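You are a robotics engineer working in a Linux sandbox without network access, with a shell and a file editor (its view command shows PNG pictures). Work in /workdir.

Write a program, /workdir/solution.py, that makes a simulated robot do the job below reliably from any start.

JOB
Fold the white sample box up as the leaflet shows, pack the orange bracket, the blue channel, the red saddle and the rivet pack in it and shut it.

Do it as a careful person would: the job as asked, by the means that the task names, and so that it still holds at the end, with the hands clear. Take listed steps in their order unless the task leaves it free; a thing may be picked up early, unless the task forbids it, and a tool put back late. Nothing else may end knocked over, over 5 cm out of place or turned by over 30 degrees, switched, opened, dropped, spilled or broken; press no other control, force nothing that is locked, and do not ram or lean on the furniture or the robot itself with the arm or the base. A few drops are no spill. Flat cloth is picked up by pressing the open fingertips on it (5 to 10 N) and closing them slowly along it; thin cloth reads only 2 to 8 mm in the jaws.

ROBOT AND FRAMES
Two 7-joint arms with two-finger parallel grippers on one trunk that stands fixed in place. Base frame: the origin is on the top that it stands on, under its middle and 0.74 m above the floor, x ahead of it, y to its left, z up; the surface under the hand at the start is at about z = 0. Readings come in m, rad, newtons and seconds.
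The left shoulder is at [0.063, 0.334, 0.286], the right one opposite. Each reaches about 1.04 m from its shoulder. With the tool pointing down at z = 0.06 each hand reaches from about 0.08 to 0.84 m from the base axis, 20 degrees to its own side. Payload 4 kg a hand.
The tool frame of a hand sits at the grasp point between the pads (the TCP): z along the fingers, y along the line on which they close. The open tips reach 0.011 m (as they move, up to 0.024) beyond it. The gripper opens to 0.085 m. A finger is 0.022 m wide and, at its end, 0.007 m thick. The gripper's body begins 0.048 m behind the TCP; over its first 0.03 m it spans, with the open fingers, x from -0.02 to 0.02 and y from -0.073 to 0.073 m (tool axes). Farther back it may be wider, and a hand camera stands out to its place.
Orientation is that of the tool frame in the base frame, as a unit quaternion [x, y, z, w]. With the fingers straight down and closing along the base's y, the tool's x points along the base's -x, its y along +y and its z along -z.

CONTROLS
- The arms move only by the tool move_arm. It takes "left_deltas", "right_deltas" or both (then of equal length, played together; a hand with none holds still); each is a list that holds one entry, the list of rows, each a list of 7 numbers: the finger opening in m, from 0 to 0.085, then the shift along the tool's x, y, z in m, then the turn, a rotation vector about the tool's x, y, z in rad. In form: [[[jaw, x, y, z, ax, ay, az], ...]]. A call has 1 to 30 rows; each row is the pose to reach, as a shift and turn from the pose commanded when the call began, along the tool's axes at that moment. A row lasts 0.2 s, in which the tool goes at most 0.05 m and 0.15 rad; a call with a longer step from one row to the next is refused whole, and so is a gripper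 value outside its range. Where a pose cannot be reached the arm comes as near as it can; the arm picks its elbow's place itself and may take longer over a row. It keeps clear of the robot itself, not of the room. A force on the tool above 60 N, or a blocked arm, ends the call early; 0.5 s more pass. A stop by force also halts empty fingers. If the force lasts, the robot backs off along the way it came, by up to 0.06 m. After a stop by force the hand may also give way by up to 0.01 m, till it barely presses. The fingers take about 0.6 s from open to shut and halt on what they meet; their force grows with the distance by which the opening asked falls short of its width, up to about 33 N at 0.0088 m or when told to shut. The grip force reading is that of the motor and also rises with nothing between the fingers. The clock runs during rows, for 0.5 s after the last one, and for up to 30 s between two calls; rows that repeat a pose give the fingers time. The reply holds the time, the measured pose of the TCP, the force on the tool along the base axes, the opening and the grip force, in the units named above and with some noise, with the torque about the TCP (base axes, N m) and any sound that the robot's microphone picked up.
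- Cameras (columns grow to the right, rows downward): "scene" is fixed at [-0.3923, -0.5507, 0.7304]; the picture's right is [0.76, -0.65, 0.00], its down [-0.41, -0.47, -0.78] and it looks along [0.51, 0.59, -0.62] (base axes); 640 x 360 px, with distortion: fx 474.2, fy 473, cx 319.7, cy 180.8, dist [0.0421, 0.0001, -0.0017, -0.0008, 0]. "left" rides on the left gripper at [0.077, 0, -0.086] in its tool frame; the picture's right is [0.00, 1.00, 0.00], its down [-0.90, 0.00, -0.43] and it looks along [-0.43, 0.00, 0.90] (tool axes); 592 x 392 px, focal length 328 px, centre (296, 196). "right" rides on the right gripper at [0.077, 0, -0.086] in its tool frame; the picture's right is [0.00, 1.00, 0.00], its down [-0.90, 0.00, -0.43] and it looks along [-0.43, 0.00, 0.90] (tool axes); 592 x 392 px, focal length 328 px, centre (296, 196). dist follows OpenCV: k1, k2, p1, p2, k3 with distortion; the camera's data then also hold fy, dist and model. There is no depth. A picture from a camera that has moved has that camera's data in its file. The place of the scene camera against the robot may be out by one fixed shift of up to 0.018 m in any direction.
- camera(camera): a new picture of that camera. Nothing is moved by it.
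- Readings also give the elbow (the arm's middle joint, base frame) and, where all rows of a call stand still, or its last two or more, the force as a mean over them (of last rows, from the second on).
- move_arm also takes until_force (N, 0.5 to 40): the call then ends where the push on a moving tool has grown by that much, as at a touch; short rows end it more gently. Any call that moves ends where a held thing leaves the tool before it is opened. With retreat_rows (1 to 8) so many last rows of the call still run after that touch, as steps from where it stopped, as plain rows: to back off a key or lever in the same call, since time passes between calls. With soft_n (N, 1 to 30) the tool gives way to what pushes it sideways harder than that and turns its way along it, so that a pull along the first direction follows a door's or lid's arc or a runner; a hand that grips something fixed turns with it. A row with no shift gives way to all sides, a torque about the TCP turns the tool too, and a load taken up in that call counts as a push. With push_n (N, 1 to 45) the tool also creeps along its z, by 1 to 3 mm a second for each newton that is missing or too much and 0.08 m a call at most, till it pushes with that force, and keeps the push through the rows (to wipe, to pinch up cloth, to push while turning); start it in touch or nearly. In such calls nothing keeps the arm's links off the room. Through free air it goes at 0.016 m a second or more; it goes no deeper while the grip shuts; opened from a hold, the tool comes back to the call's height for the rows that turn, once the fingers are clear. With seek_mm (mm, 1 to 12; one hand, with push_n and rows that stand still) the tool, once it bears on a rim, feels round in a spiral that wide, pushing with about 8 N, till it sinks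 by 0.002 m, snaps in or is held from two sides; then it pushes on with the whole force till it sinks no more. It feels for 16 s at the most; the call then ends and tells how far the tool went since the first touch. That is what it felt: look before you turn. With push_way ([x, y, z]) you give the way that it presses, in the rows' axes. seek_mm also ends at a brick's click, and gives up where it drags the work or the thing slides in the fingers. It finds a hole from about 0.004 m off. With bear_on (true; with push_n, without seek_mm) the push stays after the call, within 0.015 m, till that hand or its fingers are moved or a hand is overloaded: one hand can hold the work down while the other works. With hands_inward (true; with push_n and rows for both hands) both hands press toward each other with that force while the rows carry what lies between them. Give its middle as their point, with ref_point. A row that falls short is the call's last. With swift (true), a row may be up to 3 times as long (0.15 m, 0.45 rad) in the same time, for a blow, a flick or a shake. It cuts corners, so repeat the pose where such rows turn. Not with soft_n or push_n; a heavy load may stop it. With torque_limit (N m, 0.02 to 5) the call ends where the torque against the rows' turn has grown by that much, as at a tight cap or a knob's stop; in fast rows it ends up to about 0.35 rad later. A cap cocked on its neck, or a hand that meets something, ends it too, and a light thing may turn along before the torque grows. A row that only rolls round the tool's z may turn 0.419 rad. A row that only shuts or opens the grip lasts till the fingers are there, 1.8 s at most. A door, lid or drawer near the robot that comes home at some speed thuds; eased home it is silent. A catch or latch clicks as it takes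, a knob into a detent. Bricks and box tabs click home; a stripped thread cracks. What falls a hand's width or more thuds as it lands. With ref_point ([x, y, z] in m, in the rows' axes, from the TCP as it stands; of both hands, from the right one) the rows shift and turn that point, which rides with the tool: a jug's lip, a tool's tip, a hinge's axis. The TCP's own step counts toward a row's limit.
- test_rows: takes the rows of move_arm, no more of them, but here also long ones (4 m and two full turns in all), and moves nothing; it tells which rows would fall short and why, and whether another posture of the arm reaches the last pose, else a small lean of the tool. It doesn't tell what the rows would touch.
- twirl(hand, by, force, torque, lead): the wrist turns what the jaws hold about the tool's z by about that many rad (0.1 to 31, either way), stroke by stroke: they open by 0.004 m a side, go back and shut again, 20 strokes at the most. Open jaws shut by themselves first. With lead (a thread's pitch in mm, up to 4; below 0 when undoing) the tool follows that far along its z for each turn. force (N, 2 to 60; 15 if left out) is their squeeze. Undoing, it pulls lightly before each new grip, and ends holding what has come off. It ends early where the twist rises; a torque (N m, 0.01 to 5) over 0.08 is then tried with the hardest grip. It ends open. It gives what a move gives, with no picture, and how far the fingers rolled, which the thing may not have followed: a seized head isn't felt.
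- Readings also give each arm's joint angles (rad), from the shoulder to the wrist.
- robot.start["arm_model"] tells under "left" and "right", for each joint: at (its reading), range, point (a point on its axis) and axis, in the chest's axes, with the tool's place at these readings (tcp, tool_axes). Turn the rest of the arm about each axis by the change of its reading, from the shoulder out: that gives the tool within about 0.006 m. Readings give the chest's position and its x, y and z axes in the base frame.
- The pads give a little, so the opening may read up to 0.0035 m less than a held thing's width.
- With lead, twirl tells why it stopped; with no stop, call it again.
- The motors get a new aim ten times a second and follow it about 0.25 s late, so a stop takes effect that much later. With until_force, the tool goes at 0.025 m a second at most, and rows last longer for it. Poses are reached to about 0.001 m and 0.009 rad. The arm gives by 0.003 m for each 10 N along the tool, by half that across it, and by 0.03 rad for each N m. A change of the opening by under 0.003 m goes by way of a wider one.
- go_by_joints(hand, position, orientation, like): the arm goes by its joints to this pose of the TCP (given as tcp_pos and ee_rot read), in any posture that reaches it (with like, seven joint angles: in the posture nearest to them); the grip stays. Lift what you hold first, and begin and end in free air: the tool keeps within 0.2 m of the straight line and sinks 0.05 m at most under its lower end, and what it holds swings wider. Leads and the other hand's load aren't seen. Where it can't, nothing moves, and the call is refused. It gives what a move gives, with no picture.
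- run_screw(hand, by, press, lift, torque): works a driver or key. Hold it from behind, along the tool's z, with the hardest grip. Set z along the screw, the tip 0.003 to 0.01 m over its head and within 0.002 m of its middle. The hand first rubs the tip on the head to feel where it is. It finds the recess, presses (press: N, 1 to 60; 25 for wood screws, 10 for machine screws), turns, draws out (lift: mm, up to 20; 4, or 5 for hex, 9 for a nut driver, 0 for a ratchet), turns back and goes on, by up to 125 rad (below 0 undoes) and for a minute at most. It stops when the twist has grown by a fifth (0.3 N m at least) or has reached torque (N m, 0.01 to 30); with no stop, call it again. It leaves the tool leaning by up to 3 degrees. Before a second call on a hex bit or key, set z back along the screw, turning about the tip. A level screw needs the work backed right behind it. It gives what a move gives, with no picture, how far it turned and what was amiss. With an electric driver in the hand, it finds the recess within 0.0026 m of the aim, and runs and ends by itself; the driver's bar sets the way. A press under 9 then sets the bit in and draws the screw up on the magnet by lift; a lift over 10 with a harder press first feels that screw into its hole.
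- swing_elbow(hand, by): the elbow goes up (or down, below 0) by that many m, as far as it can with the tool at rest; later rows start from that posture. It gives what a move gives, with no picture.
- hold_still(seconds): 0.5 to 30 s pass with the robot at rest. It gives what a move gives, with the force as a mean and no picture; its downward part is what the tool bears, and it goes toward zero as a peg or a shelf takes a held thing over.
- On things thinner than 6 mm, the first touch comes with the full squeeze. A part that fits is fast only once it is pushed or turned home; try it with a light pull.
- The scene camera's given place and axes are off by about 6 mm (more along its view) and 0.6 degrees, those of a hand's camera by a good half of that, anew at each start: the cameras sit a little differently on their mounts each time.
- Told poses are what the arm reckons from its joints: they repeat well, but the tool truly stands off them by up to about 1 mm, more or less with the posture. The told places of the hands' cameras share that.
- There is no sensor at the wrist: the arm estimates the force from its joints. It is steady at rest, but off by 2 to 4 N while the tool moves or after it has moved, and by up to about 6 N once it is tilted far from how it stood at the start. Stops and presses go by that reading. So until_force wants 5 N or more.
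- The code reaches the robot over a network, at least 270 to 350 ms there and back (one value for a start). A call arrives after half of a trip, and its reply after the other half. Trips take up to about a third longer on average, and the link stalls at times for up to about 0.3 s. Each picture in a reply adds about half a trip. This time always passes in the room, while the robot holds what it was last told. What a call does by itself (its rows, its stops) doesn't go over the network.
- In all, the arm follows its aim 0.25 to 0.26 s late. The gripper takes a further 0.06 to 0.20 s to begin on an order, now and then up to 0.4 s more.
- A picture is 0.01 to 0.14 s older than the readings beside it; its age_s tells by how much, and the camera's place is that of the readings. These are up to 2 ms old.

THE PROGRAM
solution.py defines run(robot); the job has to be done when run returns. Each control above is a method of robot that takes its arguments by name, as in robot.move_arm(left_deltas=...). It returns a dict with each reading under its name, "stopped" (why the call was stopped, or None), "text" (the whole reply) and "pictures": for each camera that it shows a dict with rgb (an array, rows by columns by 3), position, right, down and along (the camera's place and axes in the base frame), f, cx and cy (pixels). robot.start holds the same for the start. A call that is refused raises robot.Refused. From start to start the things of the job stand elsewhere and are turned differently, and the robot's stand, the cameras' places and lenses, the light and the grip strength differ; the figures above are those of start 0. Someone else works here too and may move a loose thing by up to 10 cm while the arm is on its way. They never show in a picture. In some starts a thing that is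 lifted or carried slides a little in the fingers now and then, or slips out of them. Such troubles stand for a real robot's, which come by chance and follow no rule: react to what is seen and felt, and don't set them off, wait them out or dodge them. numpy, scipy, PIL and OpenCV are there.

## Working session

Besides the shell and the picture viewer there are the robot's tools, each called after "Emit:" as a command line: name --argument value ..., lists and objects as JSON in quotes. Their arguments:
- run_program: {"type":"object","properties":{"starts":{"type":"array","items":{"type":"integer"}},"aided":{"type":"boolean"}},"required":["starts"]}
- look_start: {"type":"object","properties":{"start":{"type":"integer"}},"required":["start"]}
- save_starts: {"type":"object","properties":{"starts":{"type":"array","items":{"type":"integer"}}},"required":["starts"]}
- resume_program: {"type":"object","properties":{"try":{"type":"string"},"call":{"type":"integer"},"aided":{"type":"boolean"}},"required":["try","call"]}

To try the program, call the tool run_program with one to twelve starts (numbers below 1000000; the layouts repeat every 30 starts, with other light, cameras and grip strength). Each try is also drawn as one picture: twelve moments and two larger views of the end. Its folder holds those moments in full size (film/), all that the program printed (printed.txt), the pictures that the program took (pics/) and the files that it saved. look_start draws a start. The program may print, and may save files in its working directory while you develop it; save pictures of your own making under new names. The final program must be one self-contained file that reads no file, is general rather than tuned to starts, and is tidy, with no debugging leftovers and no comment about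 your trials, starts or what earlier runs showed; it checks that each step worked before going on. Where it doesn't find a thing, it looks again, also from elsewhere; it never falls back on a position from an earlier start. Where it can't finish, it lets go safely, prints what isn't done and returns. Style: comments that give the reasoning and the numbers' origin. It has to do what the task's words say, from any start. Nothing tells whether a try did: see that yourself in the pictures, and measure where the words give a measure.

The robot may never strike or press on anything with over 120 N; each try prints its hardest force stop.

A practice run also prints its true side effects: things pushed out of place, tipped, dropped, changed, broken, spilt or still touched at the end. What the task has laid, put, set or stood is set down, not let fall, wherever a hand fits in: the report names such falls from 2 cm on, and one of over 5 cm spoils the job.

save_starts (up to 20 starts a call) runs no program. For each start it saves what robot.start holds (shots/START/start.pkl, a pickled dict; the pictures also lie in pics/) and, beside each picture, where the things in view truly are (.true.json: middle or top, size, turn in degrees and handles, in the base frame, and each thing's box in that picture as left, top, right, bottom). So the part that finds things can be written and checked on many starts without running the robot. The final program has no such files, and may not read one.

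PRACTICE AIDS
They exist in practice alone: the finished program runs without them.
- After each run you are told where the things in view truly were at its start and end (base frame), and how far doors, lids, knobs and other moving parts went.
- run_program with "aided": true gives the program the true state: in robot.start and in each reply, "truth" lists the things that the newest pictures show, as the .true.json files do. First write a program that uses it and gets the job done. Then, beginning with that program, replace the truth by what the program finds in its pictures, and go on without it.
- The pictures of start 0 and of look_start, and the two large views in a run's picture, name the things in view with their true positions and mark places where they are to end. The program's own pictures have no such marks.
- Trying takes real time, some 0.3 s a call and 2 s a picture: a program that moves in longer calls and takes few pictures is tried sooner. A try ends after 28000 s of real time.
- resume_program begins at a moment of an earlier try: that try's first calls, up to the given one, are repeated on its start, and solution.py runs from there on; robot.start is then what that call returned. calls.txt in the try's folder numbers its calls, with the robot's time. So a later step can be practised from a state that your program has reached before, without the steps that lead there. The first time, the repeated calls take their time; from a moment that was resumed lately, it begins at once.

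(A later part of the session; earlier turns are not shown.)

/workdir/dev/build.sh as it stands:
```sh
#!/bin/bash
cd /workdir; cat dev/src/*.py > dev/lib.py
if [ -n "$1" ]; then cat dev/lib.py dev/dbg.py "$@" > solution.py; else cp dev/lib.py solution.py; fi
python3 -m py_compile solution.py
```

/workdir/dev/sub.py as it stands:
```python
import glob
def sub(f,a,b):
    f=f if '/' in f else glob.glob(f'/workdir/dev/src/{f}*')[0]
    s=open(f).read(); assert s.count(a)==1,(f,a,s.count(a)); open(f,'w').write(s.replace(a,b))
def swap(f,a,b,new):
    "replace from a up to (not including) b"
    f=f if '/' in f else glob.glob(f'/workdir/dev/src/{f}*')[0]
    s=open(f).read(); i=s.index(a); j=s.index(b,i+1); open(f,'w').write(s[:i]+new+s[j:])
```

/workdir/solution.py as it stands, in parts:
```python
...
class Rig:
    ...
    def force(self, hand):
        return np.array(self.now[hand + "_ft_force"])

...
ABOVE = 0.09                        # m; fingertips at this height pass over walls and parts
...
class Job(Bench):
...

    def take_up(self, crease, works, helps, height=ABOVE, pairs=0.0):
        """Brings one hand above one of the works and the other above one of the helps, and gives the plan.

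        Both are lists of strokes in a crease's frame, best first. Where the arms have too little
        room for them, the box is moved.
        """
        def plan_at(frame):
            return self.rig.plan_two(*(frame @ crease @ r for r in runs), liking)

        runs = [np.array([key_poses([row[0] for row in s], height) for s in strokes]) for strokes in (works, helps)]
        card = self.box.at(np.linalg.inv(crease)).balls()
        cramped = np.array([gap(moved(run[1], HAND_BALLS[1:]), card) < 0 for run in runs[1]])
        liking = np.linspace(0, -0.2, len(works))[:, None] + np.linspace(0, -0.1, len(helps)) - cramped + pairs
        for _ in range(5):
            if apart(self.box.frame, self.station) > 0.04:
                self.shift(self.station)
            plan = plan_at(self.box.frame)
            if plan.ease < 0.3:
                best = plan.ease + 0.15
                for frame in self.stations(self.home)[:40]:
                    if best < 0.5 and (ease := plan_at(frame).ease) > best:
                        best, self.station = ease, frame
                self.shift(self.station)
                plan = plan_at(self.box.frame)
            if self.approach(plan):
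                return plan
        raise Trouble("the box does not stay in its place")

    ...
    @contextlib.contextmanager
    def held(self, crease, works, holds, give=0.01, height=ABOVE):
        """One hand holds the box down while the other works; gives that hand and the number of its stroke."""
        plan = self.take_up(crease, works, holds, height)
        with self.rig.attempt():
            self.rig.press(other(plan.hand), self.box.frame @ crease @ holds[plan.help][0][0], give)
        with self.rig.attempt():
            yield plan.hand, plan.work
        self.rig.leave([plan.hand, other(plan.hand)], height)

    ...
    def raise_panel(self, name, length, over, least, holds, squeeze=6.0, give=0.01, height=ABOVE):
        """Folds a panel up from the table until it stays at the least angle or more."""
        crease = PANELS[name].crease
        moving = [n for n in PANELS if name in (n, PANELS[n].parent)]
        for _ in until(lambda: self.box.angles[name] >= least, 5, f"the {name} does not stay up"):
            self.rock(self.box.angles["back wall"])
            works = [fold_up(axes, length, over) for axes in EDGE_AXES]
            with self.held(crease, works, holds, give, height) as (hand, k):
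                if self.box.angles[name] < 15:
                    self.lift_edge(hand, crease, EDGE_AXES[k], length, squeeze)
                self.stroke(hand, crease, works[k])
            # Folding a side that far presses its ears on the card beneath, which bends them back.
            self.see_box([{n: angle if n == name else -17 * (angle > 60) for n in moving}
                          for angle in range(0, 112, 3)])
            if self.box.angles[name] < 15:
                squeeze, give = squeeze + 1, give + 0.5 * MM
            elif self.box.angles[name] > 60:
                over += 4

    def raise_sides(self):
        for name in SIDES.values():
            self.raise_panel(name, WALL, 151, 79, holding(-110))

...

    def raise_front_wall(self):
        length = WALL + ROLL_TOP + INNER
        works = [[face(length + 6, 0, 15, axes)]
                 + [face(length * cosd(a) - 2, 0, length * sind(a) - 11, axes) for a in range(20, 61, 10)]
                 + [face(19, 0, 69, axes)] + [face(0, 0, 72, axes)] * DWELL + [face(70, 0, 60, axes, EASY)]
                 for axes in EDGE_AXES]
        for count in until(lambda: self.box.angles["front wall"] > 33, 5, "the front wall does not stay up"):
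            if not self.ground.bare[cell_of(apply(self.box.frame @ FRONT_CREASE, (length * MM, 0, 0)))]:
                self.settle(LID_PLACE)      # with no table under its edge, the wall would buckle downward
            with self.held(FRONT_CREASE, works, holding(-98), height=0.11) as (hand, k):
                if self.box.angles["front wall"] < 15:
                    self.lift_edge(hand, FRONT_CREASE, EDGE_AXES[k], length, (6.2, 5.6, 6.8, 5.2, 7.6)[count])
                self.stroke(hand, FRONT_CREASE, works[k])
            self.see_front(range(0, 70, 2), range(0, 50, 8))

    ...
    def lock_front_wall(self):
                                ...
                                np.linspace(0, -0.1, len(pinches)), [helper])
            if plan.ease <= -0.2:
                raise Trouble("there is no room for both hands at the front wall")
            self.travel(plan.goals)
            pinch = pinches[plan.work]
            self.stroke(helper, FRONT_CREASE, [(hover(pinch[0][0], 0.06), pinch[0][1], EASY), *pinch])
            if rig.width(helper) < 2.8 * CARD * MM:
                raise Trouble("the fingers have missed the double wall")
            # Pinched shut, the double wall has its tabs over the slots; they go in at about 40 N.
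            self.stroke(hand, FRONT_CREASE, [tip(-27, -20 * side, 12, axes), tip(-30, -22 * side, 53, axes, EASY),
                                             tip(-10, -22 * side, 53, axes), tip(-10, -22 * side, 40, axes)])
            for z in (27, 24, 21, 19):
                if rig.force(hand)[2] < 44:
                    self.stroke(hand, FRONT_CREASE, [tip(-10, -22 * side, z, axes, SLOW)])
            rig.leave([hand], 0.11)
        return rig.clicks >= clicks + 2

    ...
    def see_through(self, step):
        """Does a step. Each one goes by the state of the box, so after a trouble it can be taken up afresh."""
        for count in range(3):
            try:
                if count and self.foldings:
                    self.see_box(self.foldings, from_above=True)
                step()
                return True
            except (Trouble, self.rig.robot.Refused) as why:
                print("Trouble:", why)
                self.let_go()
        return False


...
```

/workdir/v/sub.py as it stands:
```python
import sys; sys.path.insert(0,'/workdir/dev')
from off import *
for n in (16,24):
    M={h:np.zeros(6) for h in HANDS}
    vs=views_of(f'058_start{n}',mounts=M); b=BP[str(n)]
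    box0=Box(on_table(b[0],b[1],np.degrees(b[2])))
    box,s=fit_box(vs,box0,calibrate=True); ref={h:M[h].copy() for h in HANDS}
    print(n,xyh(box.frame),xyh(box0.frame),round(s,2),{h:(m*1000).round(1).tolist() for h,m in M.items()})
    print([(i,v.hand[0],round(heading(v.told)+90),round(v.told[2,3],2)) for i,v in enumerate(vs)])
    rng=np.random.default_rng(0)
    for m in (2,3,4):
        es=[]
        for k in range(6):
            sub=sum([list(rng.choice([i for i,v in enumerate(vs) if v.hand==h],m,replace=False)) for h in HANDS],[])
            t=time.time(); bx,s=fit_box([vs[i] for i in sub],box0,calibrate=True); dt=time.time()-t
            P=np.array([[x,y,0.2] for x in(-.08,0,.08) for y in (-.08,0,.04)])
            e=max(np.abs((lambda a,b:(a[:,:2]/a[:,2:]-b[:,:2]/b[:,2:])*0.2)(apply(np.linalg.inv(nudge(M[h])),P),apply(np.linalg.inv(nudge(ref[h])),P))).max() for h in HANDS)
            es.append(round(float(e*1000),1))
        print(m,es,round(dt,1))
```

```bash
cd /workdir && cat dev/src/45_sight.py; sed -n 60,76p dev/src/50_strokes.py
```

```text
# ---------------------------------------------------------------- seeing

CELL = 0.004                                # m; the table is mapped in such squares
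MAP_FROM, MAP_SIZE = np.array([-0.3, -0.7]), (250, 350)
MAP = np.dstack([*(np.mgrid[:MAP_SIZE[0], :MAP_SIZE[1]] * CELL + MAP_FROM[:, None, None]), np.zeros(MAP_SIZE)])
BROWN = np.array([0.42, 0.326, 0.254])      # the table's shares of red, green and blue where the card is grey
FAINT = 0.17                                # contrast; white on brown gives about 0.7, a crease's shadow 0.1


def cell_of(points):
    """The map's index of places, as a pair of arrays."""
    index = np.rint((np.asarray(points)[..., :2] - MAP_FROM) / CELL).astype(int)
    return tuple(np.moveaxis(np.clip(index, 0, np.subtract(MAP_SIZE, 1)), -1, 0))


def nudge(six):
    return pose(six[:3], Rotation.from_rotvec(six[3:]).as_matrix())


def hues(rgb):
    """A picture's hues in degrees, its saturations, and where it has the table's colour."""
    hue, colour, _ = cv2.split(cv2.cvtColor(cv2.GaussianBlur(rgb, (0, 0), 0.8), cv2.COLOR_RGB2HSV))
    return wrap(hue - 100) + 100, colour, (colour > 0.22) & (colour < 0.62) & (np.abs(hue - 26) < 14)


class View:
    """A hand camera's picture, with the robot itself masked out."""

    def __init__(self, hand, picture, mounts, tool, jaw, balls):
        self.hand, self.mounts = hand, mounts
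        self.told = pose(picture["position"], np.transpose([picture[k] for k in ("right", "down", "along")]))
        self.focal, self.middle = picture["f"], np.array([picture["cx"], picture["cy"]]) - 0.5
        # Each camera has its own colour cast, warm on average; the table's known brown takes it out.
        rgb = np.float32(picture["rgb"] / np.array([1.04, 1, 0.93]))
        browns = rgb[hues(rgb)[2]]
        if len(browns) > 5000:
            rgb *= BROWN / np.median(browns / np.maximum(browns.sum(1, keepdims=True), 1), 0)
        hue, self.colour, table = hues(rgb)
        self.hue, self.table = hue, np.float32(table)
        # Both the table and the card's cut edges are brown, so blue, and blue over red, set the
        # white faces off from them; the logarithm makes that contrast the same in light and shade.
        red, _, blue = cv2.split(cv2.GaussianBlur(rgb, (0, 0), 0.6))
        self.white = 0.7 * np.log((blue + 10) * (blue + 3) / (red + 3))
        self.clear = np.ones(hue.shape, np.float32)
        self.clear[290:] = 0        # the gripper's links fill the rows below
        for side in (1, -1):
            pad = itertools.product((-0.013, 0.0125), side * (jaw / 2 + np.array([-0.003, 0.016])),
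                                    (-0.02, tip_length(jaw) + 0.001))
            cv2.fillConvexPoly(self.clear, cv2.convexHull(np.int32(self.pixels(apply(tool, list(pad))))), 0)
        rays = unit(np.dstack([*(np.mgrid[:hue.shape[0], :hue.shape[1]][::-1] - self.middle[:, None, None]),
                               np.full(hue.shape, self.focal)])) @ self.told[:3, :3].T
        for ball in balls:
            line = ball[:3] - self.told[:3, 3]
            self.clear[rays @ line > np.sqrt(max(line @ line - (ball[3] + 0.008) ** 2, 0))] = 0

    @property
    def camera(self):
        return self.told @ nudge(self.mounts[self.hand])

    def pixels(self, points):
        camera = self.camera
        local = (points - camera[:3, 3]) @ camera[:3, :3]
        return self.middle + self.focal * local[..., :2] / np.maximum(local[..., 2:], 0.001)

    def place(self, pixel, height):
        """The point at a height that a pixel shows."""
        camera = self.camera
        ray = camera[:3, :3] @ [*(pixel - self.middle), self.focal]
        return camera[:3, 3] + ray * (height - camera[2, 3]) / ray[2]


def sample(image, pixels):
    return map_coordinates(image, np.moveaxis(pixels, -1, 0)[::-1], order=1)


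def table_map(views, height=0.0):
    """The plane at a height, from above: 1 where table shows there, -1 where it does not, 0 unseen."""
    total, count = 0, 0
    for view in views:
        pixels = view.pixels(MAP + UP * height)
        seen = sample(view.clear, pixels)
        total, count = total + seen * (2 * sample(view.table, pixels) - 1), count + seen
    return total / np.maximum(count, 1)


def search_box(views, box):
    """Rough places of the box, one for each half turn: table just outside its edges, none just inside."""
    *edges, cut = box.at(np.eye(4)).edges()
    points, outward, normals = (a[cut][::2] for a in edges)
    step = 0.007 * unit((outward - normals) * [1, 1, 0] + 1e-6)
    levels = np.rint(points[:, 2] / 0.02).astype(int)
    maps = {k: np.pad(table_map(views, k * 0.02), 70) for k in set(levels)}
    found = []
    for degrees in range(0, 360, 3):
        score = np.zeros(MAP_SIZE)
        for sign in (1, -1):
            shifts = np.rint(apply(turn(UP, degrees), points + sign * step) / CELL).astype(int) + 70
            for level, (i, j, _) in zip(levels, shifts):
                score += sign * maps[level][i:i + MAP_SIZE[0], j:j + MAP_SIZE[1]]
        found.append((score.max(), *(MAP_FROM + CELL * np.array(np.unravel_index(score.argmax(), MAP_SIZE))), degrees))
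    best = max(found)
    rival = max(f for f in found if abs(wrap(f[3] - best[3])) > 90)
    return [box.at(on_table(*f[1:])) for f in (best, rival)]


Rims = collections.namedtuple("Rims", "index face pixels across length bright")


def bright(face, normal):
    """An outer face that is not turned up gets its light from the table, and may look just as brown."""
    return (face > 0) | (normal[..., 2] > 0.4)


def rims(view, box, names=PANELS):
    """Where a view should show white card next to brown.

    A cut edge has a rim on each face. If the edge is turned toward the camera, the rim on the face
    in view counts, and the other one too where card lies behind it. If it is turned away, only
    the first one does, and like a crease only against the table. Gives the edge points' indices,
    their faces (1 inner, -1 outer) and, in the picture, their places, the directions from white
    to brown and the lengths of edge that they stand for.
    """
    box = box.at(box.frame_for(view.hand))
    points, outward, normals, cut = (np.concatenate([a, a]) for a in box.edges(names))
    index, face = np.arange(len(points)) % (len(points) // 2), np.repeat([1, -1], len(points) // 2)
    normals = normals * face[:, None]
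    points = points + normals * HALF * MM
    eye = view.camera[:3, 3]
    toward = unit(eye - points)
    face_shown, edge_shown = (normals * toward).sum(1), (outward * toward).sum(1)
    brown = unit(outward * face_shown[:, None] - normals * edge_shown[:, None])
    hidden, backed = box.sight(eye, points - brown * 2 * MM)
    covered, on_card = box.sight(eye, points + brown * 3 * MM)
    pixels = view.pixels(points)
    valid = np.where(cut & (edge_shown > 0.45), backed, (face_shown > 0.3) & ~on_card & ~covered)
    valid &= ~hidden & (sample(view.clear, pixels) > 0.99)
    along = view.pixels(points + np.cross(normals, outward) * 5 * MM) - pixels + 1e-9
    across = unit(along)[:, ::-1] * [1, -1]
    across *= np.sign(((view.pixels(points + brown * MM) - pixels) * across).sum(1))[:, None]
    lit = bright(face, normals) | (face_shown < 0)
    return Rims(*(a[valid] for a in (index, face, pixels, across, np.hypot(*along.T), lit)))


def contrast(view, rim, offsets):
    """The fall from white to brown at offsets across rims, averaged a little along them."""
    across = rim.across[:, None]
    places = rim.pixels[:, None] + offsets[:, None] * across
    places = places + np.array([-2, 0, 2])[:, None, None, None] * (across[..., ::-1] * [1, -1])
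    clear = (sample(view.clear, places - across) * sample(view.clear, places + across)).min(0) > 0.99
    return (sample(view.white, places - across) - sample(view.white, places + across)).mean(0) * clear


def match_rims(view, box, reach, names):
    """Like rims, but moved to the edges that the picture shows within reach of them."""
    rim, offsets = rims(view, box, names), np.arange(-reach, reach + 0.1, 0.25)
    falls = contrast(view, rim, offsets)
    off = offsets[(falls * (1 - 0.3 * np.abs(offsets) / reach)).argmax(1)]
    return Rims(*(a[falls.max(1) > FAINT] for a in rim._replace(pixels=rim.pixels + off[:, None] * rim.across)))


def rim_falls(views, box, names=PANELS):
    """The contrast at each rim that the views should show clearly, or do show, and its length in pixels."""
    falls, lengths, sure = np.hstack([(contrast(view, rim, np.linspace(-1.5, 1.5, 4)).max(1), rim.length, rim.bright)
                                      for view in views for rim in [rims(view, box, names)]])
    return np.array([falls, lengths])[:, (sure > 0) | (falls > FAINT)]


def fit_box(views, box, creases=(), calibrate=False, names=PANELS):
    """Fits the box's place and the given creases to the pictures, and the cameras' mounts if asked.

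    Gives the box and the share of its rims that the pictures show where they should be.
    """
    def build(x):
        if calibrate:
            views[0].mounts.update(zip(HANDS, x[-12:].reshape(2, 6) * MM))
        return Box(box.frame @ on_table(x[0] * MM, x[1] * MM, x[2]), box.angles, MM * np.append(x[3:5], 0)).folded(
            {name: box.angles[name] + change for name, change in zip(creases, x[5:])})

    def misses(x):
        trial = build(x)
        points, _, normals, _ = trial.edges(names)
        off = np.concatenate([
            ((view.pixels(points[i] + normals[i] * face[:, None] * HALF * MM + SIDE[view.hand] * trial.split)
              - pixels) * across).sum(1) for view, (i, face, pixels, across, *_) in zip(views, matches)])
        # A miss counts as no more than a third of the reach, so that a wrongly matched rim does not pull.
        return np.concatenate([off / np.hypot(1, 3 * off / reach), x / spread])

    # What the pictures leave open stays as it was: mm and degrees, then mm and mrad of the mounts.
    spread = np.array([20, 20, 10, 0.3, 0.3] + [4] * len(creases) + [8, 8, 8, 15, 15, 15] * 2 * calibrate)
    x = np.zeros(len(spread))
    for reach in (10, 5, 3):
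        matches = [match_rims(view, build(x), reach, names) for view in views]
        x = least_squares(misses, x, max_nfev=12).x
    falls, _ = rim_falls(views, build(x), names)
    return build(x), (falls > FAINT).sum() / max(len(falls), 40)


def support(views, box, names=PANELS):
    """How well the pictures bear a box out: by the rims of the named panels, and by what its card covers.

    A pixel of rim counts 1, or -1 where it is missing; ten pixels of table under the card also count -1.
    """
    falls, lengths = rim_falls(views, box, names)
    total = np.clip(falls / FAINT - 1, -1, 1) @ lengths
    for view in views:
        shown = np.zeros((2, *view.clear.shape), np.uint8)      # shaded and bright faces
        for name, place in box.places.items():
            corners = apply(place, np.insert(PANELS[name].corners, 2, HALF * MM, 1))
            face = np.sign((view.told[:3, 3] - corners[0]) @ place[:3, 2])
            cv2.fillConvexPoly(shown[int(bright(face, face * place[:3, 2]))], np.int32(view.pixels(corners)), 1)
        total += np.sum(view.clear * np.where(view.table, -0.1 * (shown[1] > shown[0]), 0.03 * shown.max(0)))
    return total


def fit_folding(views, box, foldings):
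    """Fits a box whose creases are near one of the foldings (sets of angles); gives what fit_box gives."""
    moving = []
    for name, panel in PANELS.items():
        if name in foldings[0] or panel.parent in moving:
            moving.append(name)
    if "base" not in moving:
        box, share = fit_box(views, box, names=[name for name in PANELS if name not in moving])
    if not moving:
        return box, share
    trials = sorted(map(box.folded, foldings), key=lambda trial: -support(views, trial, moving))
    creases = [name for name in foldings[0] if name != "wall top"]      # too narrow for its angle to show
    return max((fit_box(views, trial, creases) for trial in trials[:2 + len(trials) // 100]),
               key=lambda fit: support(views, fit[0]))


    """
    def behind(angle, side):
        ear = turn((0, -1, 0), side, UP * HALF * MM) @ turn((end, 0, 0), angle, MM * np.array([0, end * EAR_AT, HALF]))
        point, inward = apply(ear, MM * np.array([5.5, end * (EAR_AT + 36), 0])), ear[:3, 2]
        point[2] = max(point[2], 0.007)
        tool = tip_at(point, hand_axes(way + 15 * end, lean - 7 * inward[:2]))
        tool[:2, 3] -= inward[:2] * ((apply(tool, finger_corners()) - point) @ inward).max()
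        return tool, 0, EASY

    stroke = [behind(a, np.interp(a, (70, 130), (82, 90))) for a in np.linspace(start, over, 19)]
    stroke += stroke[-1:] * DWELL + [behind(a, 90) for a in np.linspace(over, 65, 9)]
    axes = hand_axes(way, lean)
    return stroke + [face(12, end * 82, 25, axes, EASY), face(12, end * 40, 25, axes, EASY),
                     face(-0.5, end * 40, 25, axes, SLOW), face(12, end * 40, 25, axes, SLOW)]


def crimp(way, angle):
```

```bash
cd /workdir/dev && python3 - <<'E'
from sub import *
sub('60','height=ABOVE, pairs=0.0):','height=ABOVE):')
sub('60',' - cramped + pairs',' - cramped')
sub('60','''            for z in (27, 24, 21, 19):
                if rig.force(hand)[2] < 44:
''','''            for z in range(27, 16, -2):      # each step adds some 5 N, so this stays under the stop at 60 N
                if rig.force(hand)[2] < 47:
''')
sub('60','''            # Pinched shut, the double wall has its tabs over the slots; they go in at about 40 N.
''','''            # Pinched shut, the double wall has its tabs over the slots; they go in at about 40 N, and home at 47.
''')
sub('60','''    def raise_front_wall(self):
''','''    def raise_front_wall(self):
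        """Its three creases bow alike until one breaks, at about 14 degrees.

        With too little squeeze the edge slips off before that, and with too much an outer crease
        would break first. So the tries work outward from the squeeze that serves for other panels.
        """
''')
sub('60','''            except (Trouble, self.rig.robot.Refused) as why:
''','''            except Exception as why:      # whatever it is, the hands have to let go
''')
sub('60','''        """Folds a panel up from the table until it stays at the least angle or more."""
''','''        """Folds a panel up from the table, to the angle over, until it stays at the least angle or more.

        Its length is in mm. Each new try squeezes harder if the edge slipped, or folds farther.
        """
''')
sub('60','''    def raise_sides(self):
''','''    def raise_sides(self):
        """They need only stand to within 11 degrees: the front wall draws them square by their ears."""
''')
E
cd /workdir && dev/build.sh && python3 dev/lint.py; awk 'length>120' solution.py; diff dev/solution_088.py solution.py | head -70; rm -rf dev/src_091; cp -r dev/src dev/src_091
```

```text
module {'MOUNT', 'SWIVELS'}
undefined set()
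1576c1576
<     def take_up(self, crease, works, helps, height=ABOVE, pairs=0.0):
---
>     def take_up(self, crease, works, helps, height=ABOVE):
1588c1588
<         liking = np.linspace(0, -0.2, len(works))[:, None] + np.linspace(0, -0.1, len(helps)) - cramped + pairs
---
>         liking = np.linspace(0, -0.2, len(works))[:, None] + np.linspace(0, -0.1, len(helps)) - cramped
1636c1636,1639
<         """Folds a panel up from the table until it stays at the least angle or more."""
---
>         """Folds a panel up from the table, to the angle over, until it stays at the least angle or more.
> 
>         Its length is in mm. Each new try squeezes harder if the edge slipped, or folds farther.
>         """
1654a1658
>         """They need only stand to within 11 degrees: the front wall draws them square by their ears."""
1675a1680,1684
>         """Its three creases bow alike until one breaks, at about 14 degrees.
> 
>         With too little squeeze the edge slips off before that, and with too much an outer crease
>         would break first. So the tries work outward from the squeeze that serves for other panels.
>         """
1732c1741
<             # Pinched shut, the double wall has its tabs over the slots; they go in at about 40 N.
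---
>             # Pinched shut, the double wall has its tabs over the slots; they go in at about 40 N, and home at 47.
1735,1736c1744,1745
<             for z in (27, 24, 21, 19):
<                 if rig.force(hand)[2] < 44:
---
>             for z in range(27, 16, -2):      # each step adds some 5 N, so this stays under the stop at 60 N
>                 if rig.force(hand)[2] < 47:
1874c1883
<             except (Trouble, self.rig.robot.Refused) as why:
---
>             except Exception as why:      # whatever it is, the hands have to let go
```

```bash
cd /workdir && sed -i 's/for z in range(27, 16, -2):/for z in range(27, 18, -2):/' dev/src/60_job.py && dev/build.sh && python3 dev/lint.py && cp dev/src/*.py dev/src_091/ && grep -c "dev only" solution.py
```

```text
module {'MOUNT', 'SWIVELS'}
undefined set()
0
```

Emit:
run_program --starts '[124,125,126,127,128,129,132,134,135,141,146,152]'

```text
start 124: the program ran to its end; ended at 1387 s after 483 calls; force stops 0; side effects: none; picture: runs/091_start124/film.png
truly, at the start (base frame, m): white sample box middle [0.145, 0.088, 0.002], turned 93.0 degrees; orange bracket middle [0.217, -0.155, 0.014], turned 88.0 degrees; white sample box inside top [0.143, 0.088, 0.003], turned 93.0 degrees; blue channel middle [0.217, -0.222, 0.012], turned 156.0 degrees; red saddle middle [0.286, 0.363, 0.012], turned -124.0 degrees; rivet pack middle [0.01, -0.175, 0.012], turned 161.0 degrees; white sample box inner wall middle [0.269, 0.095, 0.002], turned to 0.0 degrees (shut 90.0, open 0.0); white sample box right front ear middle [0.218, 0.208, 0.002], turned to 0.0 degrees (shut 90.0, open 0.0); white sample box wall top middle [0.247, 0.093, 0.002], turned to -0.0 degrees (shut 90.0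, open 0.0); white sample box front wall middle [0.224, 0.092, 0.002], turned to -0.0 degrees (shut 90.0, open 0.0); white sample box right side middle [0.139, 0.204, 0.002], turned to 0.0 degrees (shut 90.0, open 0.0); white sample box left front ear middle [0.231, -0.023, 0.002], turned to 0.0 degrees (shut 90.0, open 0.0)
truly, at the end (base frame, m): white sample box inside top [0.22, -0.084, 0.003], turned 15.0 degrees; white sample box wall top middle [0.235, -0.14, 0.041], turned to 88.1 degrees (shut 90.0, open 0.0); white sample box front wall middle [0.236, -0.143, 0.021], turned to 89.2 degrees (shut 90.0, open 0.0); white sample box inner wall middle [0.234, -0.136, 0.022], turned to 90.8 degrees (shut 90.0, open 0.0); white sample box lid flap middle [0.233, -0.133, 0.021], turned to 87.1 degrees (shut 90.0, open 0.0); white sample box right lid wing middle [0.308, -0.059, 0.024], turned to 91.2 degrees (shut 90.0, open 0.0); white sample box right side middle [0.314, -0.061, 0.021], turned to 89.6 degrees (shut 90.0, open 0.0); white sample box lid middle [0.219, -0.081, 0.038], turned to 92.9 degrees (shut 90.0, open 0.0); white sample box back wall middle [0.205, -0.028, 0.021], turned to 89.5 degrees (shut 90.0, open 0.0); white sample box left side middle [0.127, -0.111, 0.021], turned to 89.2 degrees (shut 90.0, open 0.0)
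truly, parts that move: white sample box inner wall turns from 90 (shut) to 0 (open) degrees: 0 at the start, -1.4 to 110 on the way, 90.8 at the end; white sample box right front ear turns from 90 (shut) to 0 (open) degrees: 0 at the start, -40.5 to 156 on the way, 89.5 at the end; white sample box wall top turns from 90 (shut) to 0 (open) degrees: -0 at the start, -0 to 90.5 on the way, 88.1 at the end; white sample box front wall turns from 90 (shut) to 0 (open) degrees: -0 at the start, -0.1 to 90.6 on the way, 89.2 at the end; white sample box right side turns from 90 (shut) to 0 (open) degrees: 0 at the start, 0 to 150.2 on the way, 89.6 at the end; white sample box left front ear turns from 90 (shut) to 0 (open) degrees: 0 at the start, -41.1 to 150.8 on the way, 89.5 at the end; white sample box back wall turns from 90 (shut) to 0 (open) degrees: -0 at the start, -0.1 to 90.7 on the way, 89.5 at the end; white sample box lid turns from 90 (shut) to 0 (open) degrees: -0 at the start, -0.1 to 92.9 on the way, 92.9 at the end
Broke off a try: the rivet pack is not properly between the fingers
The box is folded, packed and shut.

start 125: the program ran to its end; ended at 1459 s after 554 calls; force stops 0; side effects: none; picture: runs/091_start125/film.png
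truly, at the start (base frame, m): white sample box middle [0.127, -0.004, 0.002], turned -95.0 degrees; orange bracket middle [0.004, 0.186, 0.014], turned 41.0 degrees; white sample box inside top [0.129, -0.004, 0.003], turned -95.0 degrees; blue channel middle [0.308, 0.236, 0.012], turned 104.0 degrees; red saddle middle [0.158, -0.336, 0.012], turned -159.0 degrees; rivet pack middle [0.221, 0.212, 0.012], turned 14.0 degrees; leaflet middle [0.481, 0.03, 0.133], turned -89.0 degrees; white sample box lid flap middle [0.348, -0.022, 0.002], turned to 0.0 degrees (shut 90.0, open 0.0); white sample box lid middle [0.279, -0.016, 0.002], turned to -0.0 degrees (shut 90.0, open 0.0); white sample box right lid wing middle [0.273, -0.122, 0.002], turned to 0.0 degrees (shut 90.0, open 0.0); white sample box left lid wing middle [0.29, 0.089, 0.002], turned to 0.0 degrees (shut 90.0, open 0.0); white sample box back wall middle [0.206, -0.01, 0.002], turned to -0.0 degrees (shut 90.0, open 0.0); white sample box right back ear middle [0.196, -0.126, 0.002], turned to 0.0 degrees (shut 90.0, open 0.0); white sample box left back ear middle [0.215, 0.105, 0.002], turned to 0.0 degrees (shut 90.0, open 0.0); duct tape middle [0.54, 0.47, 0.024], turned -90.0 degrees; white sample box right side middle [0.118, -0.12, 0.002], turned to 0.0 degrees (shut 90.0, open 0.0)
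truly, at the end (base frame, m): white sample box inside top [0.22, -0.081, 0.003], turned 15.0 degrees; white sample box wall top middle [0.235, -0.137, 0.041], turned to 88.4 degrees (shut 90.0, open 0.0); leaflet middle [0.481, 0.03, 0.133], turned -89.0 degrees; white sample box front wall middle [0.236, -0.14, 0.021], turned to 89.2 degrees (shut 90.0, open 0.0); white sample box inner wall middle [0.234, -0.133, 0.022], turned to 90.6 degrees (shut 90.0, open 0.0); white sample box lid flap middle [0.233, -0.13, 0.021], turned to 87.3 degrees (shut 90.0, open 0.0); white sample box right lid wing middle [0.308, -0.056, 0.024], turned to 91.5 degrees (shut 90.0, open 0.0); white sample box right side middle [0.314, -0.058, 0.021], turned to 89.7 degrees (shut 90.0, open 0.0); white sample box lid middle [0.219, -0.078, 0.038], turned to 92.8 degrees (shut 90.0, open 0.0); white sample box back wall middle [0.205, -0.026, 0.021], turned to 89.7 degrees (shut 90.0, open 0.0); white sample box left lid wing middle [0.131, -0.104, 0.024], turned to 90.5 degrees (shut 90.0, open 0.0); white sample box left side middle [0.127, -0.108, 0.021], turned to 89.2 degrees (shut 90.0, open 0.0); duct tape middle [0.54, 0.47, 0.024], turned -90.0 degrees
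truly, parts that move: white sample box lid flap turns from 90 (shut) to 0 (open) degrees: 0 at the start, 0 to 108.6 on the way, 87.3 at the end; white sample box lid turns from 90 (shut) to 0 (open) degrees: -0 at the start, -0.1 to 92.8 on the way, 92.8 at the end; white sample box right lid wing turns from 90 (shut) to 0 (open) degrees: 0 at the start, 0 to 160.6 on the way, 91.5 at the end; white sample box left lid wing turns from 90 (shut) to 0 (open) degrees: 0 at the start, -0.2 to 159.1 on the way, 90.5 at the end; white sample box back wall turns from 90 (shut) to 0 (open) degrees: -0 at the start, -0.3 to 90.7 on the way, 89.7 at the end; white sample box right back ear turns from 90 (shut) to 0 (open) degrees: 0 at the start, -40.9 to 155 on the way, 89.5 at the end; white sample box left back ear turns from 90 (shut) to 0 (open) degrees: 0 at the start, -34.5 to 155.7 on the way, 89.5 at the end; white sample box right side turns from 90 (shut) to 0 (open) degrees: 0 at the start, -0.1 to 149.6 on the way, 89.7 at the end
The box is folded, packed and shut.

start 126: the program ran to its end; ended at 1594 s after 544 calls; force stops 0; side effects: none; picture: runs/091_start126/film.png
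truly, at the start (base frame, m): white sample box middle [0.122, -0.163, 0.002], turned -105.0 degrees; orange bracket middle [0.21, 0.118, 0.014], turned -96.0 degrees; white sample box inside top [0.124, -0.163, 0.003], turned -105.0 degrees; blue channel middle [0.415, 0.136, 0.012], turned -120.0 degrees; red saddle middle [0.178, -0.413, 0.012], turned -113.0 degrees; rivet pack middle [0.294, 0.077, 0.012], turned 83.0 degrees; leaflet middle [0.484, -0.18, 0.133], turned -97.0 degrees; white sample box left lid wing middle [0.299, -0.1, 0.002], turned to 0.0 degrees (shut 90.0, open 0.0); white sample box left back ear middle [0.227, -0.071, 0.002], turned to 0.0 degrees (shut 90.0, open 0.0); white sample box lid flap middle [0.336, -0.22, 0.002], turned to 0.0 degrees (shut 90.0, open 0.0); white sample box lid middle [0.269, -0.202, 0.002], turned to -0.0 degrees (shut 90.0, open 0.0); white sample box left side middle [0.152, -0.05, 0.002], turned to 0.0 degrees (shut 90.0, open 0.0); white sample box back wall middle [0.198, -0.183, 0.002], turned to -0.0 degrees (shut 90.0, open 0.0); white sample box right lid wing middle [0.244, -0.305, 0.002], turned to 0.0 degrees (shut 90.0, open 0.0); white sample box left front ear middle [0.075, -0.03, 0.002], turned to 0.0 degrees (shut 90.0, open 0.0); white sample box right back ear middle [0.167, -0.295, 0.002], turned to 0.0 degrees (shut 90.0, open 0.0)
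truly, at the end (base frame, m): white sample box inside top [0.219, -0.083, 0.003], turned 15.0 degrees; leaflet middle [0.484, -0.18, 0.133], turned -97.0 degrees; white sample box wall top middle [0.234, -0.138, 0.041], turned to 85.4 degrees (shut 90.0, open 0.0); white sample box front wall middle [0.234, -0.142, 0.021], turned to 89.2 degrees (shut 90.0, open 0.0); white sample box inner wall middle [0.233, -0.135, 0.022], turned to 93.5 degrees (shut 90.0, open 0.0); white sample box lid flap middle [0.232, -0.131, 0.021], turned to 87.1 degrees (shut 90.0, open 0.0); white sample box right lid wing middle [0.307, -0.057, 0.024], turned to 91.1 degrees (shut 90.0, open 0.0); white sample box right side middle [0.312, -0.059, 0.021], turned to 89.4 degrees (shut 90.0, open 0.0); white sample box lid middle [0.218, -0.079, 0.038], turned to 92.9 degrees (shut 90.0, open 0.0); white sample box back wall middle [0.204, -0.027, 0.021], turned to 89.3 degrees (shut 90.0, open 0.0); duct tape middle [0.54, 0.37, 0.024], turned -90.0 degrees; white sample box left lid wing middle [0.129, -0.105, 0.024], turned to 89.8 degrees (shut 90.0, open 0.0); white sample box left side middle [0.126, -0.109, 0.021], turned to 89.2 degrees (shut 90.0, open 0.0)
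truly, parts that move: white sample box left lid wing turns from 90 (shut) to 0 (open) degrees: 0 at the start, -0.1 to 158.2 on the way, 89.8 at the end; white sample box left back ear turns from 90 (shut) to 0 (open) degrees: 0 at the start, -36.7 to 157.6 on the way, 89.4 at the end; white sample box lid flap turns from 90 (shut) to 0 (open) degrees: 0 at the start, 0 to 109.5 on the way, 87.1 at the end; white sample box lid turns from 90 (shut) to 0 (open) degrees: -0 at the start, -0.2 to 92.9 on the way, 92.9 at the end; white sample box left side turns from 90 (shut) to 0 (open) degrees: 0 at the start, -0.1 to 148.5 on the way, 89.2 at the end; white sample box back wall turns from 90 (shut) to 0 (open) degrees: -0 at the start, -0.6 to 90.7 on the way, 89.3 at the end; white sample box right lid wing turns from 90 (shut) to 0 (open) degrees: 0 at the start, 0 to 160.2 on the way, 91.1 at the end; white sample box left front ear turns from 90 (shut) to 0 (open) degrees: 0 at the start, -36.8 to 147.4 on the way, 89.5 at the end
The box is folded, packed and shut.

start 127: the program ran to its end; ended at 1232 s after 444 calls; force stops 0; side effects: none; picture: runs/091_start127/film.png
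truly, at the start (base frame, m): white sample box middle [0.231, -0.011, 0.002], turned 83.0 degrees; orange bracket middle [0.262, -0.269, 0.014], turned -44.0 degrees; white sample box inside top [0.229, -0.011, 0.003], turned 83.0 degrees; blue channel middle [0.195, -0.258, 0.012], turned -81.0 degrees; red saddle middle [0.128, 0.177, 0.012], turned -146.0 degrees; rivet pack middle [0.333, -0.336, 0.012], turned -173.0 degrees; white sample box inner wall middle [0.354, -0.026, 0.002], turned to 0.0 degrees (shut 90.0, open 0.0); white sample box wall top middle [0.332, -0.023, 0.002], turned to -0.0 degrees (shut 90.0, open 0.0); white sample box front wall middle [0.309, -0.021, 0.002], turned to -0.0 degrees (shut 90.0, open 0.0); white sample box right front ear middle [0.324, 0.094, 0.002], turned to 0.0 degrees (shut 90.0, open 0.0); white sample box left front ear middle [0.296, -0.136, 0.002], turned to 0.0 degrees (shut 90.0, open 0.0); white sample box right side middle [0.245, 0.104, 0.002], turned to 0.0 degrees (shut 90.0, open 0.0)
truly, at the end (base frame, m): white sample box inside top [0.219, -0.082, 0.003], turned 15.0 degrees; white sample box wall top middle [0.234, -0.138, 0.041], turned to 86.3 degrees (shut 90.0, open 0.0); white sample box front wall middle [0.235, -0.141, 0.021], turned to 89.2 degrees (shut 90.0, open 0.0); white sample box inner wall middle [0.233, -0.134, 0.022], turned to 92.6 degrees (shut 90.0, open 0.0); white sample box right lid wing middle [0.308, -0.057, 0.024], turned to 90.9 degrees (shut 90.0, open 0.0); white sample box lid flap middle [0.232, -0.131, 0.02], turned to 87.0 degrees (shut 90.0, open 0.0); white sample box right side middle [0.313, -0.059, 0.021], turned to 89.4 degrees (shut 90.0, open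 0.0); white sample box lid middle [0.218, -0.079, 0.038], turned to 93.1 degrees (shut 90.0, open 0.0); white sample box back wall middle [0.205, -0.026, 0.021], turned to 89.8 degrees (shut 90.0, open 0.0); white sample box left side middle [0.126, -0.108, 0.021], turned to 89.3 degrees (shut 90.0, open 0.0)
truly, parts that move: white sample box inner wall turns from 90 (shut) to 0 (open) degrees: 0 at the start, 0 to 124.9 on the way, 92.6 at the end; white sample box wall top turns from 90 (shut) to 0 (open) degrees: -0 at the start, -0 to 89.2 on the way, 86.3 at the end; white sample box front wall turns from 90 (shut) to 0 (open) degrees: -0 at the start, -0 to 90.7 on the way, 89.2 at the end; white sample box right front ear turns from 90 (shut) to 0 (open) degrees: 0 at the start, -37.2 to 157 on the way, 89.5 at the end; white sample box left front ear turns from 90 (shut) to 0 (open) degrees: 0 at the start, -41.5 to 154.8 on the way, 89.5 at the end; white sample box right side turns from 90 (shut) to 0 (open) degrees: 0 at the start, 0 to 149.4 on the way, 89.4 at the end; white sample box left side turns from 90 (shut) to 0 (open) degrees: 0 at the start, 0 to 150.5 on the way, 89.3 at the end; white sample box back wall turns from 90 (shut) to 0 (open) degrees: -0 at the start, -0.5 to 90.7 on the way, 89.8 at the end
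The box is folded, packed and shut.

start 128: the program ran to its end; ended at 1464 s after 528 calls; force stops 0; side effects: none; picture: runs/091_start128/film.png
truly, at the start (base frame, m): white sample box middle [0.118, -0.167, 0.002], turned -92.0 degrees; orange bracket middle [0.319, 0.161, 0.014], turned -180.0 degrees; white sample box inside top [0.119, -0.167, 0.003], turned -92.0 degrees; blue channel middle [0.314, 0.245, 0.012], turned -95.0 degrees; rivet pack middle [0.272, 0.076, 0.012], turned 84.0 degrees; leaflet middle [0.481, -0.141, 0.133], turned -101.0 degrees; white sample box lid flap middle [0.339, -0.174, 0.002], turned to 0.0 degrees (shut 90.0, open 0.0); white sample box right lid wing middle [0.269, -0.278, 0.002], turned to 0.0 degrees (shut 90.0, open 0.0); white sample box lid middle [0.27, -0.172, 0.002], turned to -0.0 degrees (shut 90.0, open 0.0); duct tape middle [0.54, 0.37, 0.024], turned -90.0 degrees; white sample box left lid wing middle [0.276, -0.066, 0.002], turned to 0.0 degrees (shut 90.0, open 0.0); white sample box back wall middle [0.196, -0.169, 0.002], turned to -0.0 degrees (shut 90.0, open 0.0); white sample box left back ear middle [0.2, -0.054, 0.002], turned to 0.0 degrees (shut 90.0, open 0.0)
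truly, at the end (base frame, m): white sample box inside top [0.219, -0.082, 0.003], turned 15.0 degrees; leaflet middle [0.481, -0.141, 0.133], turned -101.0 degrees; white sample box wall top middle [0.234, -0.138, 0.041], turned to 86.4 degrees (shut 90.0, open 0.0); white sample box front wall middle [0.235, -0.141, 0.021], turned to 89.2 degrees (shut 90.0, open 0.0); white sample box inner wall middle [0.233, -0.134, 0.022], turned to 92.5 degrees (shut 90.0, open 0.0); white sample box lid flap middle [0.232, -0.131, 0.023], turned to 87.7 degrees (shut 90.0, open 0.0); white sample box right lid wing middle [0.308, -0.057, 0.025], turned to 90.7 degrees (shut 90.0, open 0.0); white sample box right side middle [0.313, -0.059, 0.021], turned to 89.6 degrees (shut 90.0, open 0.0); white sample box lid middle [0.218, -0.078, 0.039], turned to 92.2 degrees (shut 90.0, open 0.0); white sample box back wall middle [0.204, -0.026, 0.021], turned to 89.0 degrees (shut 90.0, open 0.0); duct tape middle [0.54, 0.37, 0.024], turned -90.0 degrees; white sample box left lid wing middle [0.13, -0.104, 0.025], turned to 90.6 degrees (shut 90.0, open 0.0); white sample box left side middle [0.126, -0.109, 0.021], turned to 89.0 degrees (shut 90.0, open 0.0)
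truly, parts that move: white sample box lid flap turns from 90 (shut) to 0 (open) degrees: 0 at the start, 0 to 106.6 on the way, 87.7 at the end; white sample box right lid wing turns from 90 (shut) to 0 (open) degrees: 0 at the start, 0 to 159.4 on the way, 90.7 at the end; white sample box lid turns from 90 (shut) to 0 (open) degrees: -0 at the start, -0.1 to 92.2 on the way, 92.2 at the end; white sample box left lid wing turns from 90 (shut) to 0 (open) degrees: 0 at the start, -0.1 to 159.3 on the way, 90.6 at the end; white sample box back wall turns from 90 (shut) to 0 (open) degrees: -0 at the start, -0.5 to 90.7 on the way, 89 at the end; white sample box left back ear turns from 90 (shut) to 0 (open) degrees: 0 at the start, -39.6 to 151.3 on the way, 89.4 at the end; white sample box right back ear turns from 90 (shut) to 0 (open) degrees: 0 at the start, -39.9 to 152.3 on the way, 89.4 at the end; white sample box right side turns from 90 (shut) to 0 (open) degrees: 0 at the start, 0 to 148.4 on the way, 89.6 at the end
Broke off a try: the orange bracket is not properly between the fingers
The box is folded, packed and shut.

start 129: the program ran to its end; ended at 1400 s after 499 calls; force stops 0; side effects: none; picture: runs/091_start129/film.png
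truly, at the start (base frame, m): white sample box middle [0.225, 0.097, 0.002], turned 71.0 degrees; orange bracket middle [0.124, -0.211, 0.014], turned -9.0 degrees; white sample box inside top [0.223, 0.097, 0.003], turned 71.0 degrees; blue channel middle [0.163, -0.113, 0.012], turned 131.0 degrees; red saddle middle [0.218, 0.394, 0.012], turned 142.0 degrees; rivet pack middle [0.043, -0.095, 0.012], turned -100.0 degrees; white sample box inner wall middle [0.342, 0.057, 0.002], turned to -0.0 degrees (shut 90.0, open 0.0); white sample box left front ear middle [0.263, -0.039, 0.002], turned to 0.0 degrees (shut 90.0, open 0.0); white sample box wall top middle [0.321, 0.064, 0.002], turned to -0.0 degrees (shut 90.0, open 0.0); white sample box front wall middle [0.299, 0.071, 0.002], turned to -0.0 degrees (shut 90.0, open 0.0); white sample box right front ear middle [0.338, 0.181, 0.002], turned to 0.0 degrees (shut 90.0, open 0.0); white sample box right side middle [0.262, 0.207, 0.002], turned to 0.0 degrees (shut 90.0, open 0.0); white sample box left side middle [0.187, -0.013, 0.002], turned to 0.0 degrees (shut 90.0, open 0.0); white sample box right back ear middle [0.188, 0.232, 0.002], turned to 0.0 degrees (shut 90.0, open 0.0); white sample box left back ear middle [0.113, 0.013, 0.002], turned to 0.0 degrees (shut 90.0, open 0.0); white sample box back wall middle [0.15, 0.122, 0.002], turned to -0.0 degrees (shut 90.0, open 0.0)
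truly, at the end (base frame, m): white sample box inside top [0.219, -0.082, 0.003], turned 15.0 degrees; white sample box wall top middle [0.234, -0.138, 0.041], turned to 89.9 degrees (shut 90.0, open 0.0); white sample box front wall middle [0.235, -0.141, 0.021], turned to 89.2 degrees (shut 90.0, open 0.0); white sample box inner wall middle [0.233, -0.134, 0.021], turned to 89.1 degrees (shut 90.0, open 0.0); white sample box lid flap middle [0.232, -0.13, 0.021], turned to 87.4 degrees (shut 90.0, open 0.0); white sample box right lid wing middle [0.307, -0.057, 0.024], turned to 91.2 degrees (shut 90.0, open 0.0); white sample box right side middle [0.313, -0.059, 0.021], turned to 89.4 degrees (shut 90.0, open 0.0); white sample box lid middle [0.218, -0.078, 0.038], turned to 92.7 degrees (shut 90.0, open 0.0); white sample box back wall middle [0.204, -0.026, 0.021], turned to 89.5 degrees (shut 90.0, open 0.0); white sample box left side middle [0.126, -0.108, 0.021], turned to 89.2 degrees (shut 90.0, open 0.0)
truly, parts that move: white sample box inner wall turns from 90 (shut) to 0 (open) degrees: -0 at the start, -0 to 108.9 on the way, 89.1 at the end; white sample box left front ear turns from 90 (shut) to 0 (open) degrees: 0 at the start, -36.2 to 147.6 on the way, 89.5 at the end; white sample box wall top turns from 90 (shut) to 0 (open) degrees: -0 at the start, -0 to 92.3 on the way, 89.9 at the end; white sample box front wall turns from 90 (shut) to 0 (open) degrees: -0 at the start, -0 to 90.6 on the way, 89.2 at the end; white sample box right front ear turns from 90 (shut) to 0 (open) degrees: 0 at the start, -41.4 to 157 on the way, 89.5 at the end; white sample box right side turns from 90 (shut) to 0 (open) degrees: 0 at the start, 0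 to 150.5 on the way, 89.4 at the end; white sample box left side turns from 90 (shut) to 0 (open) degrees: 0 at the start, 0 to 148.4 on the way, 89.2 at the end; white sample box right back ear turns from 90 (shut) to 0 (open) degrees: 0 at the start, -41.4 to 159.6 on the way, 90.1 at the end
The box is folded, packed and shut.

start 132: the program ran to its end; ended at 1644 s after 555 calls; force stops 0; side effects: none; picture: runs/091_start132/film.png
truly, at the start (base frame, m): white sample box middle [0.161, 0.087, 0.002], turned 112.0 degrees; orange bracket middle [0.193, -0.174, 0.014], turned -133.0 degrees; white sample box inside top [0.159, 0.087, 0.003], turned 112.0 degrees; blue channel middle [0.102, -0.129, 0.012], turned -164.0 degrees; red saddle middle [0.208, 0.344, 0.012], turned -96.0 degrees; rivet pack middle [0.028, -0.234, 0.012], turned -53.0 degrees; white sample box inner wall middle [0.276, 0.134, 0.002], turned to 0.0 degrees (shut 90.0, open 0.0); white sample box left front ear middle [0.278, 0.01, 0.002], turned to 0.0 degrees (shut 90.0, open 0.0); white sample box wall top middle [0.255, 0.125, 0.002], turned to -0.0 degrees (shut 90.0, open 0.0); white sample box left side middle [0.204, -0.021, 0.002], turned to 0.0 degrees (shut 90.0, open 0.0); white sample box front wall middle [0.234, 0.117, 0.002], turned to -0.0 degrees (shut 90.0, open 0.0); white sample box right front ear middle [0.191, 0.225, 0.002], turned to 0.0 degrees (shut 90.0, open 0.0); white sample box left back ear middle [0.132, -0.049, 0.002], turned to 0.0 degrees (shut 90.0, open 0.0)
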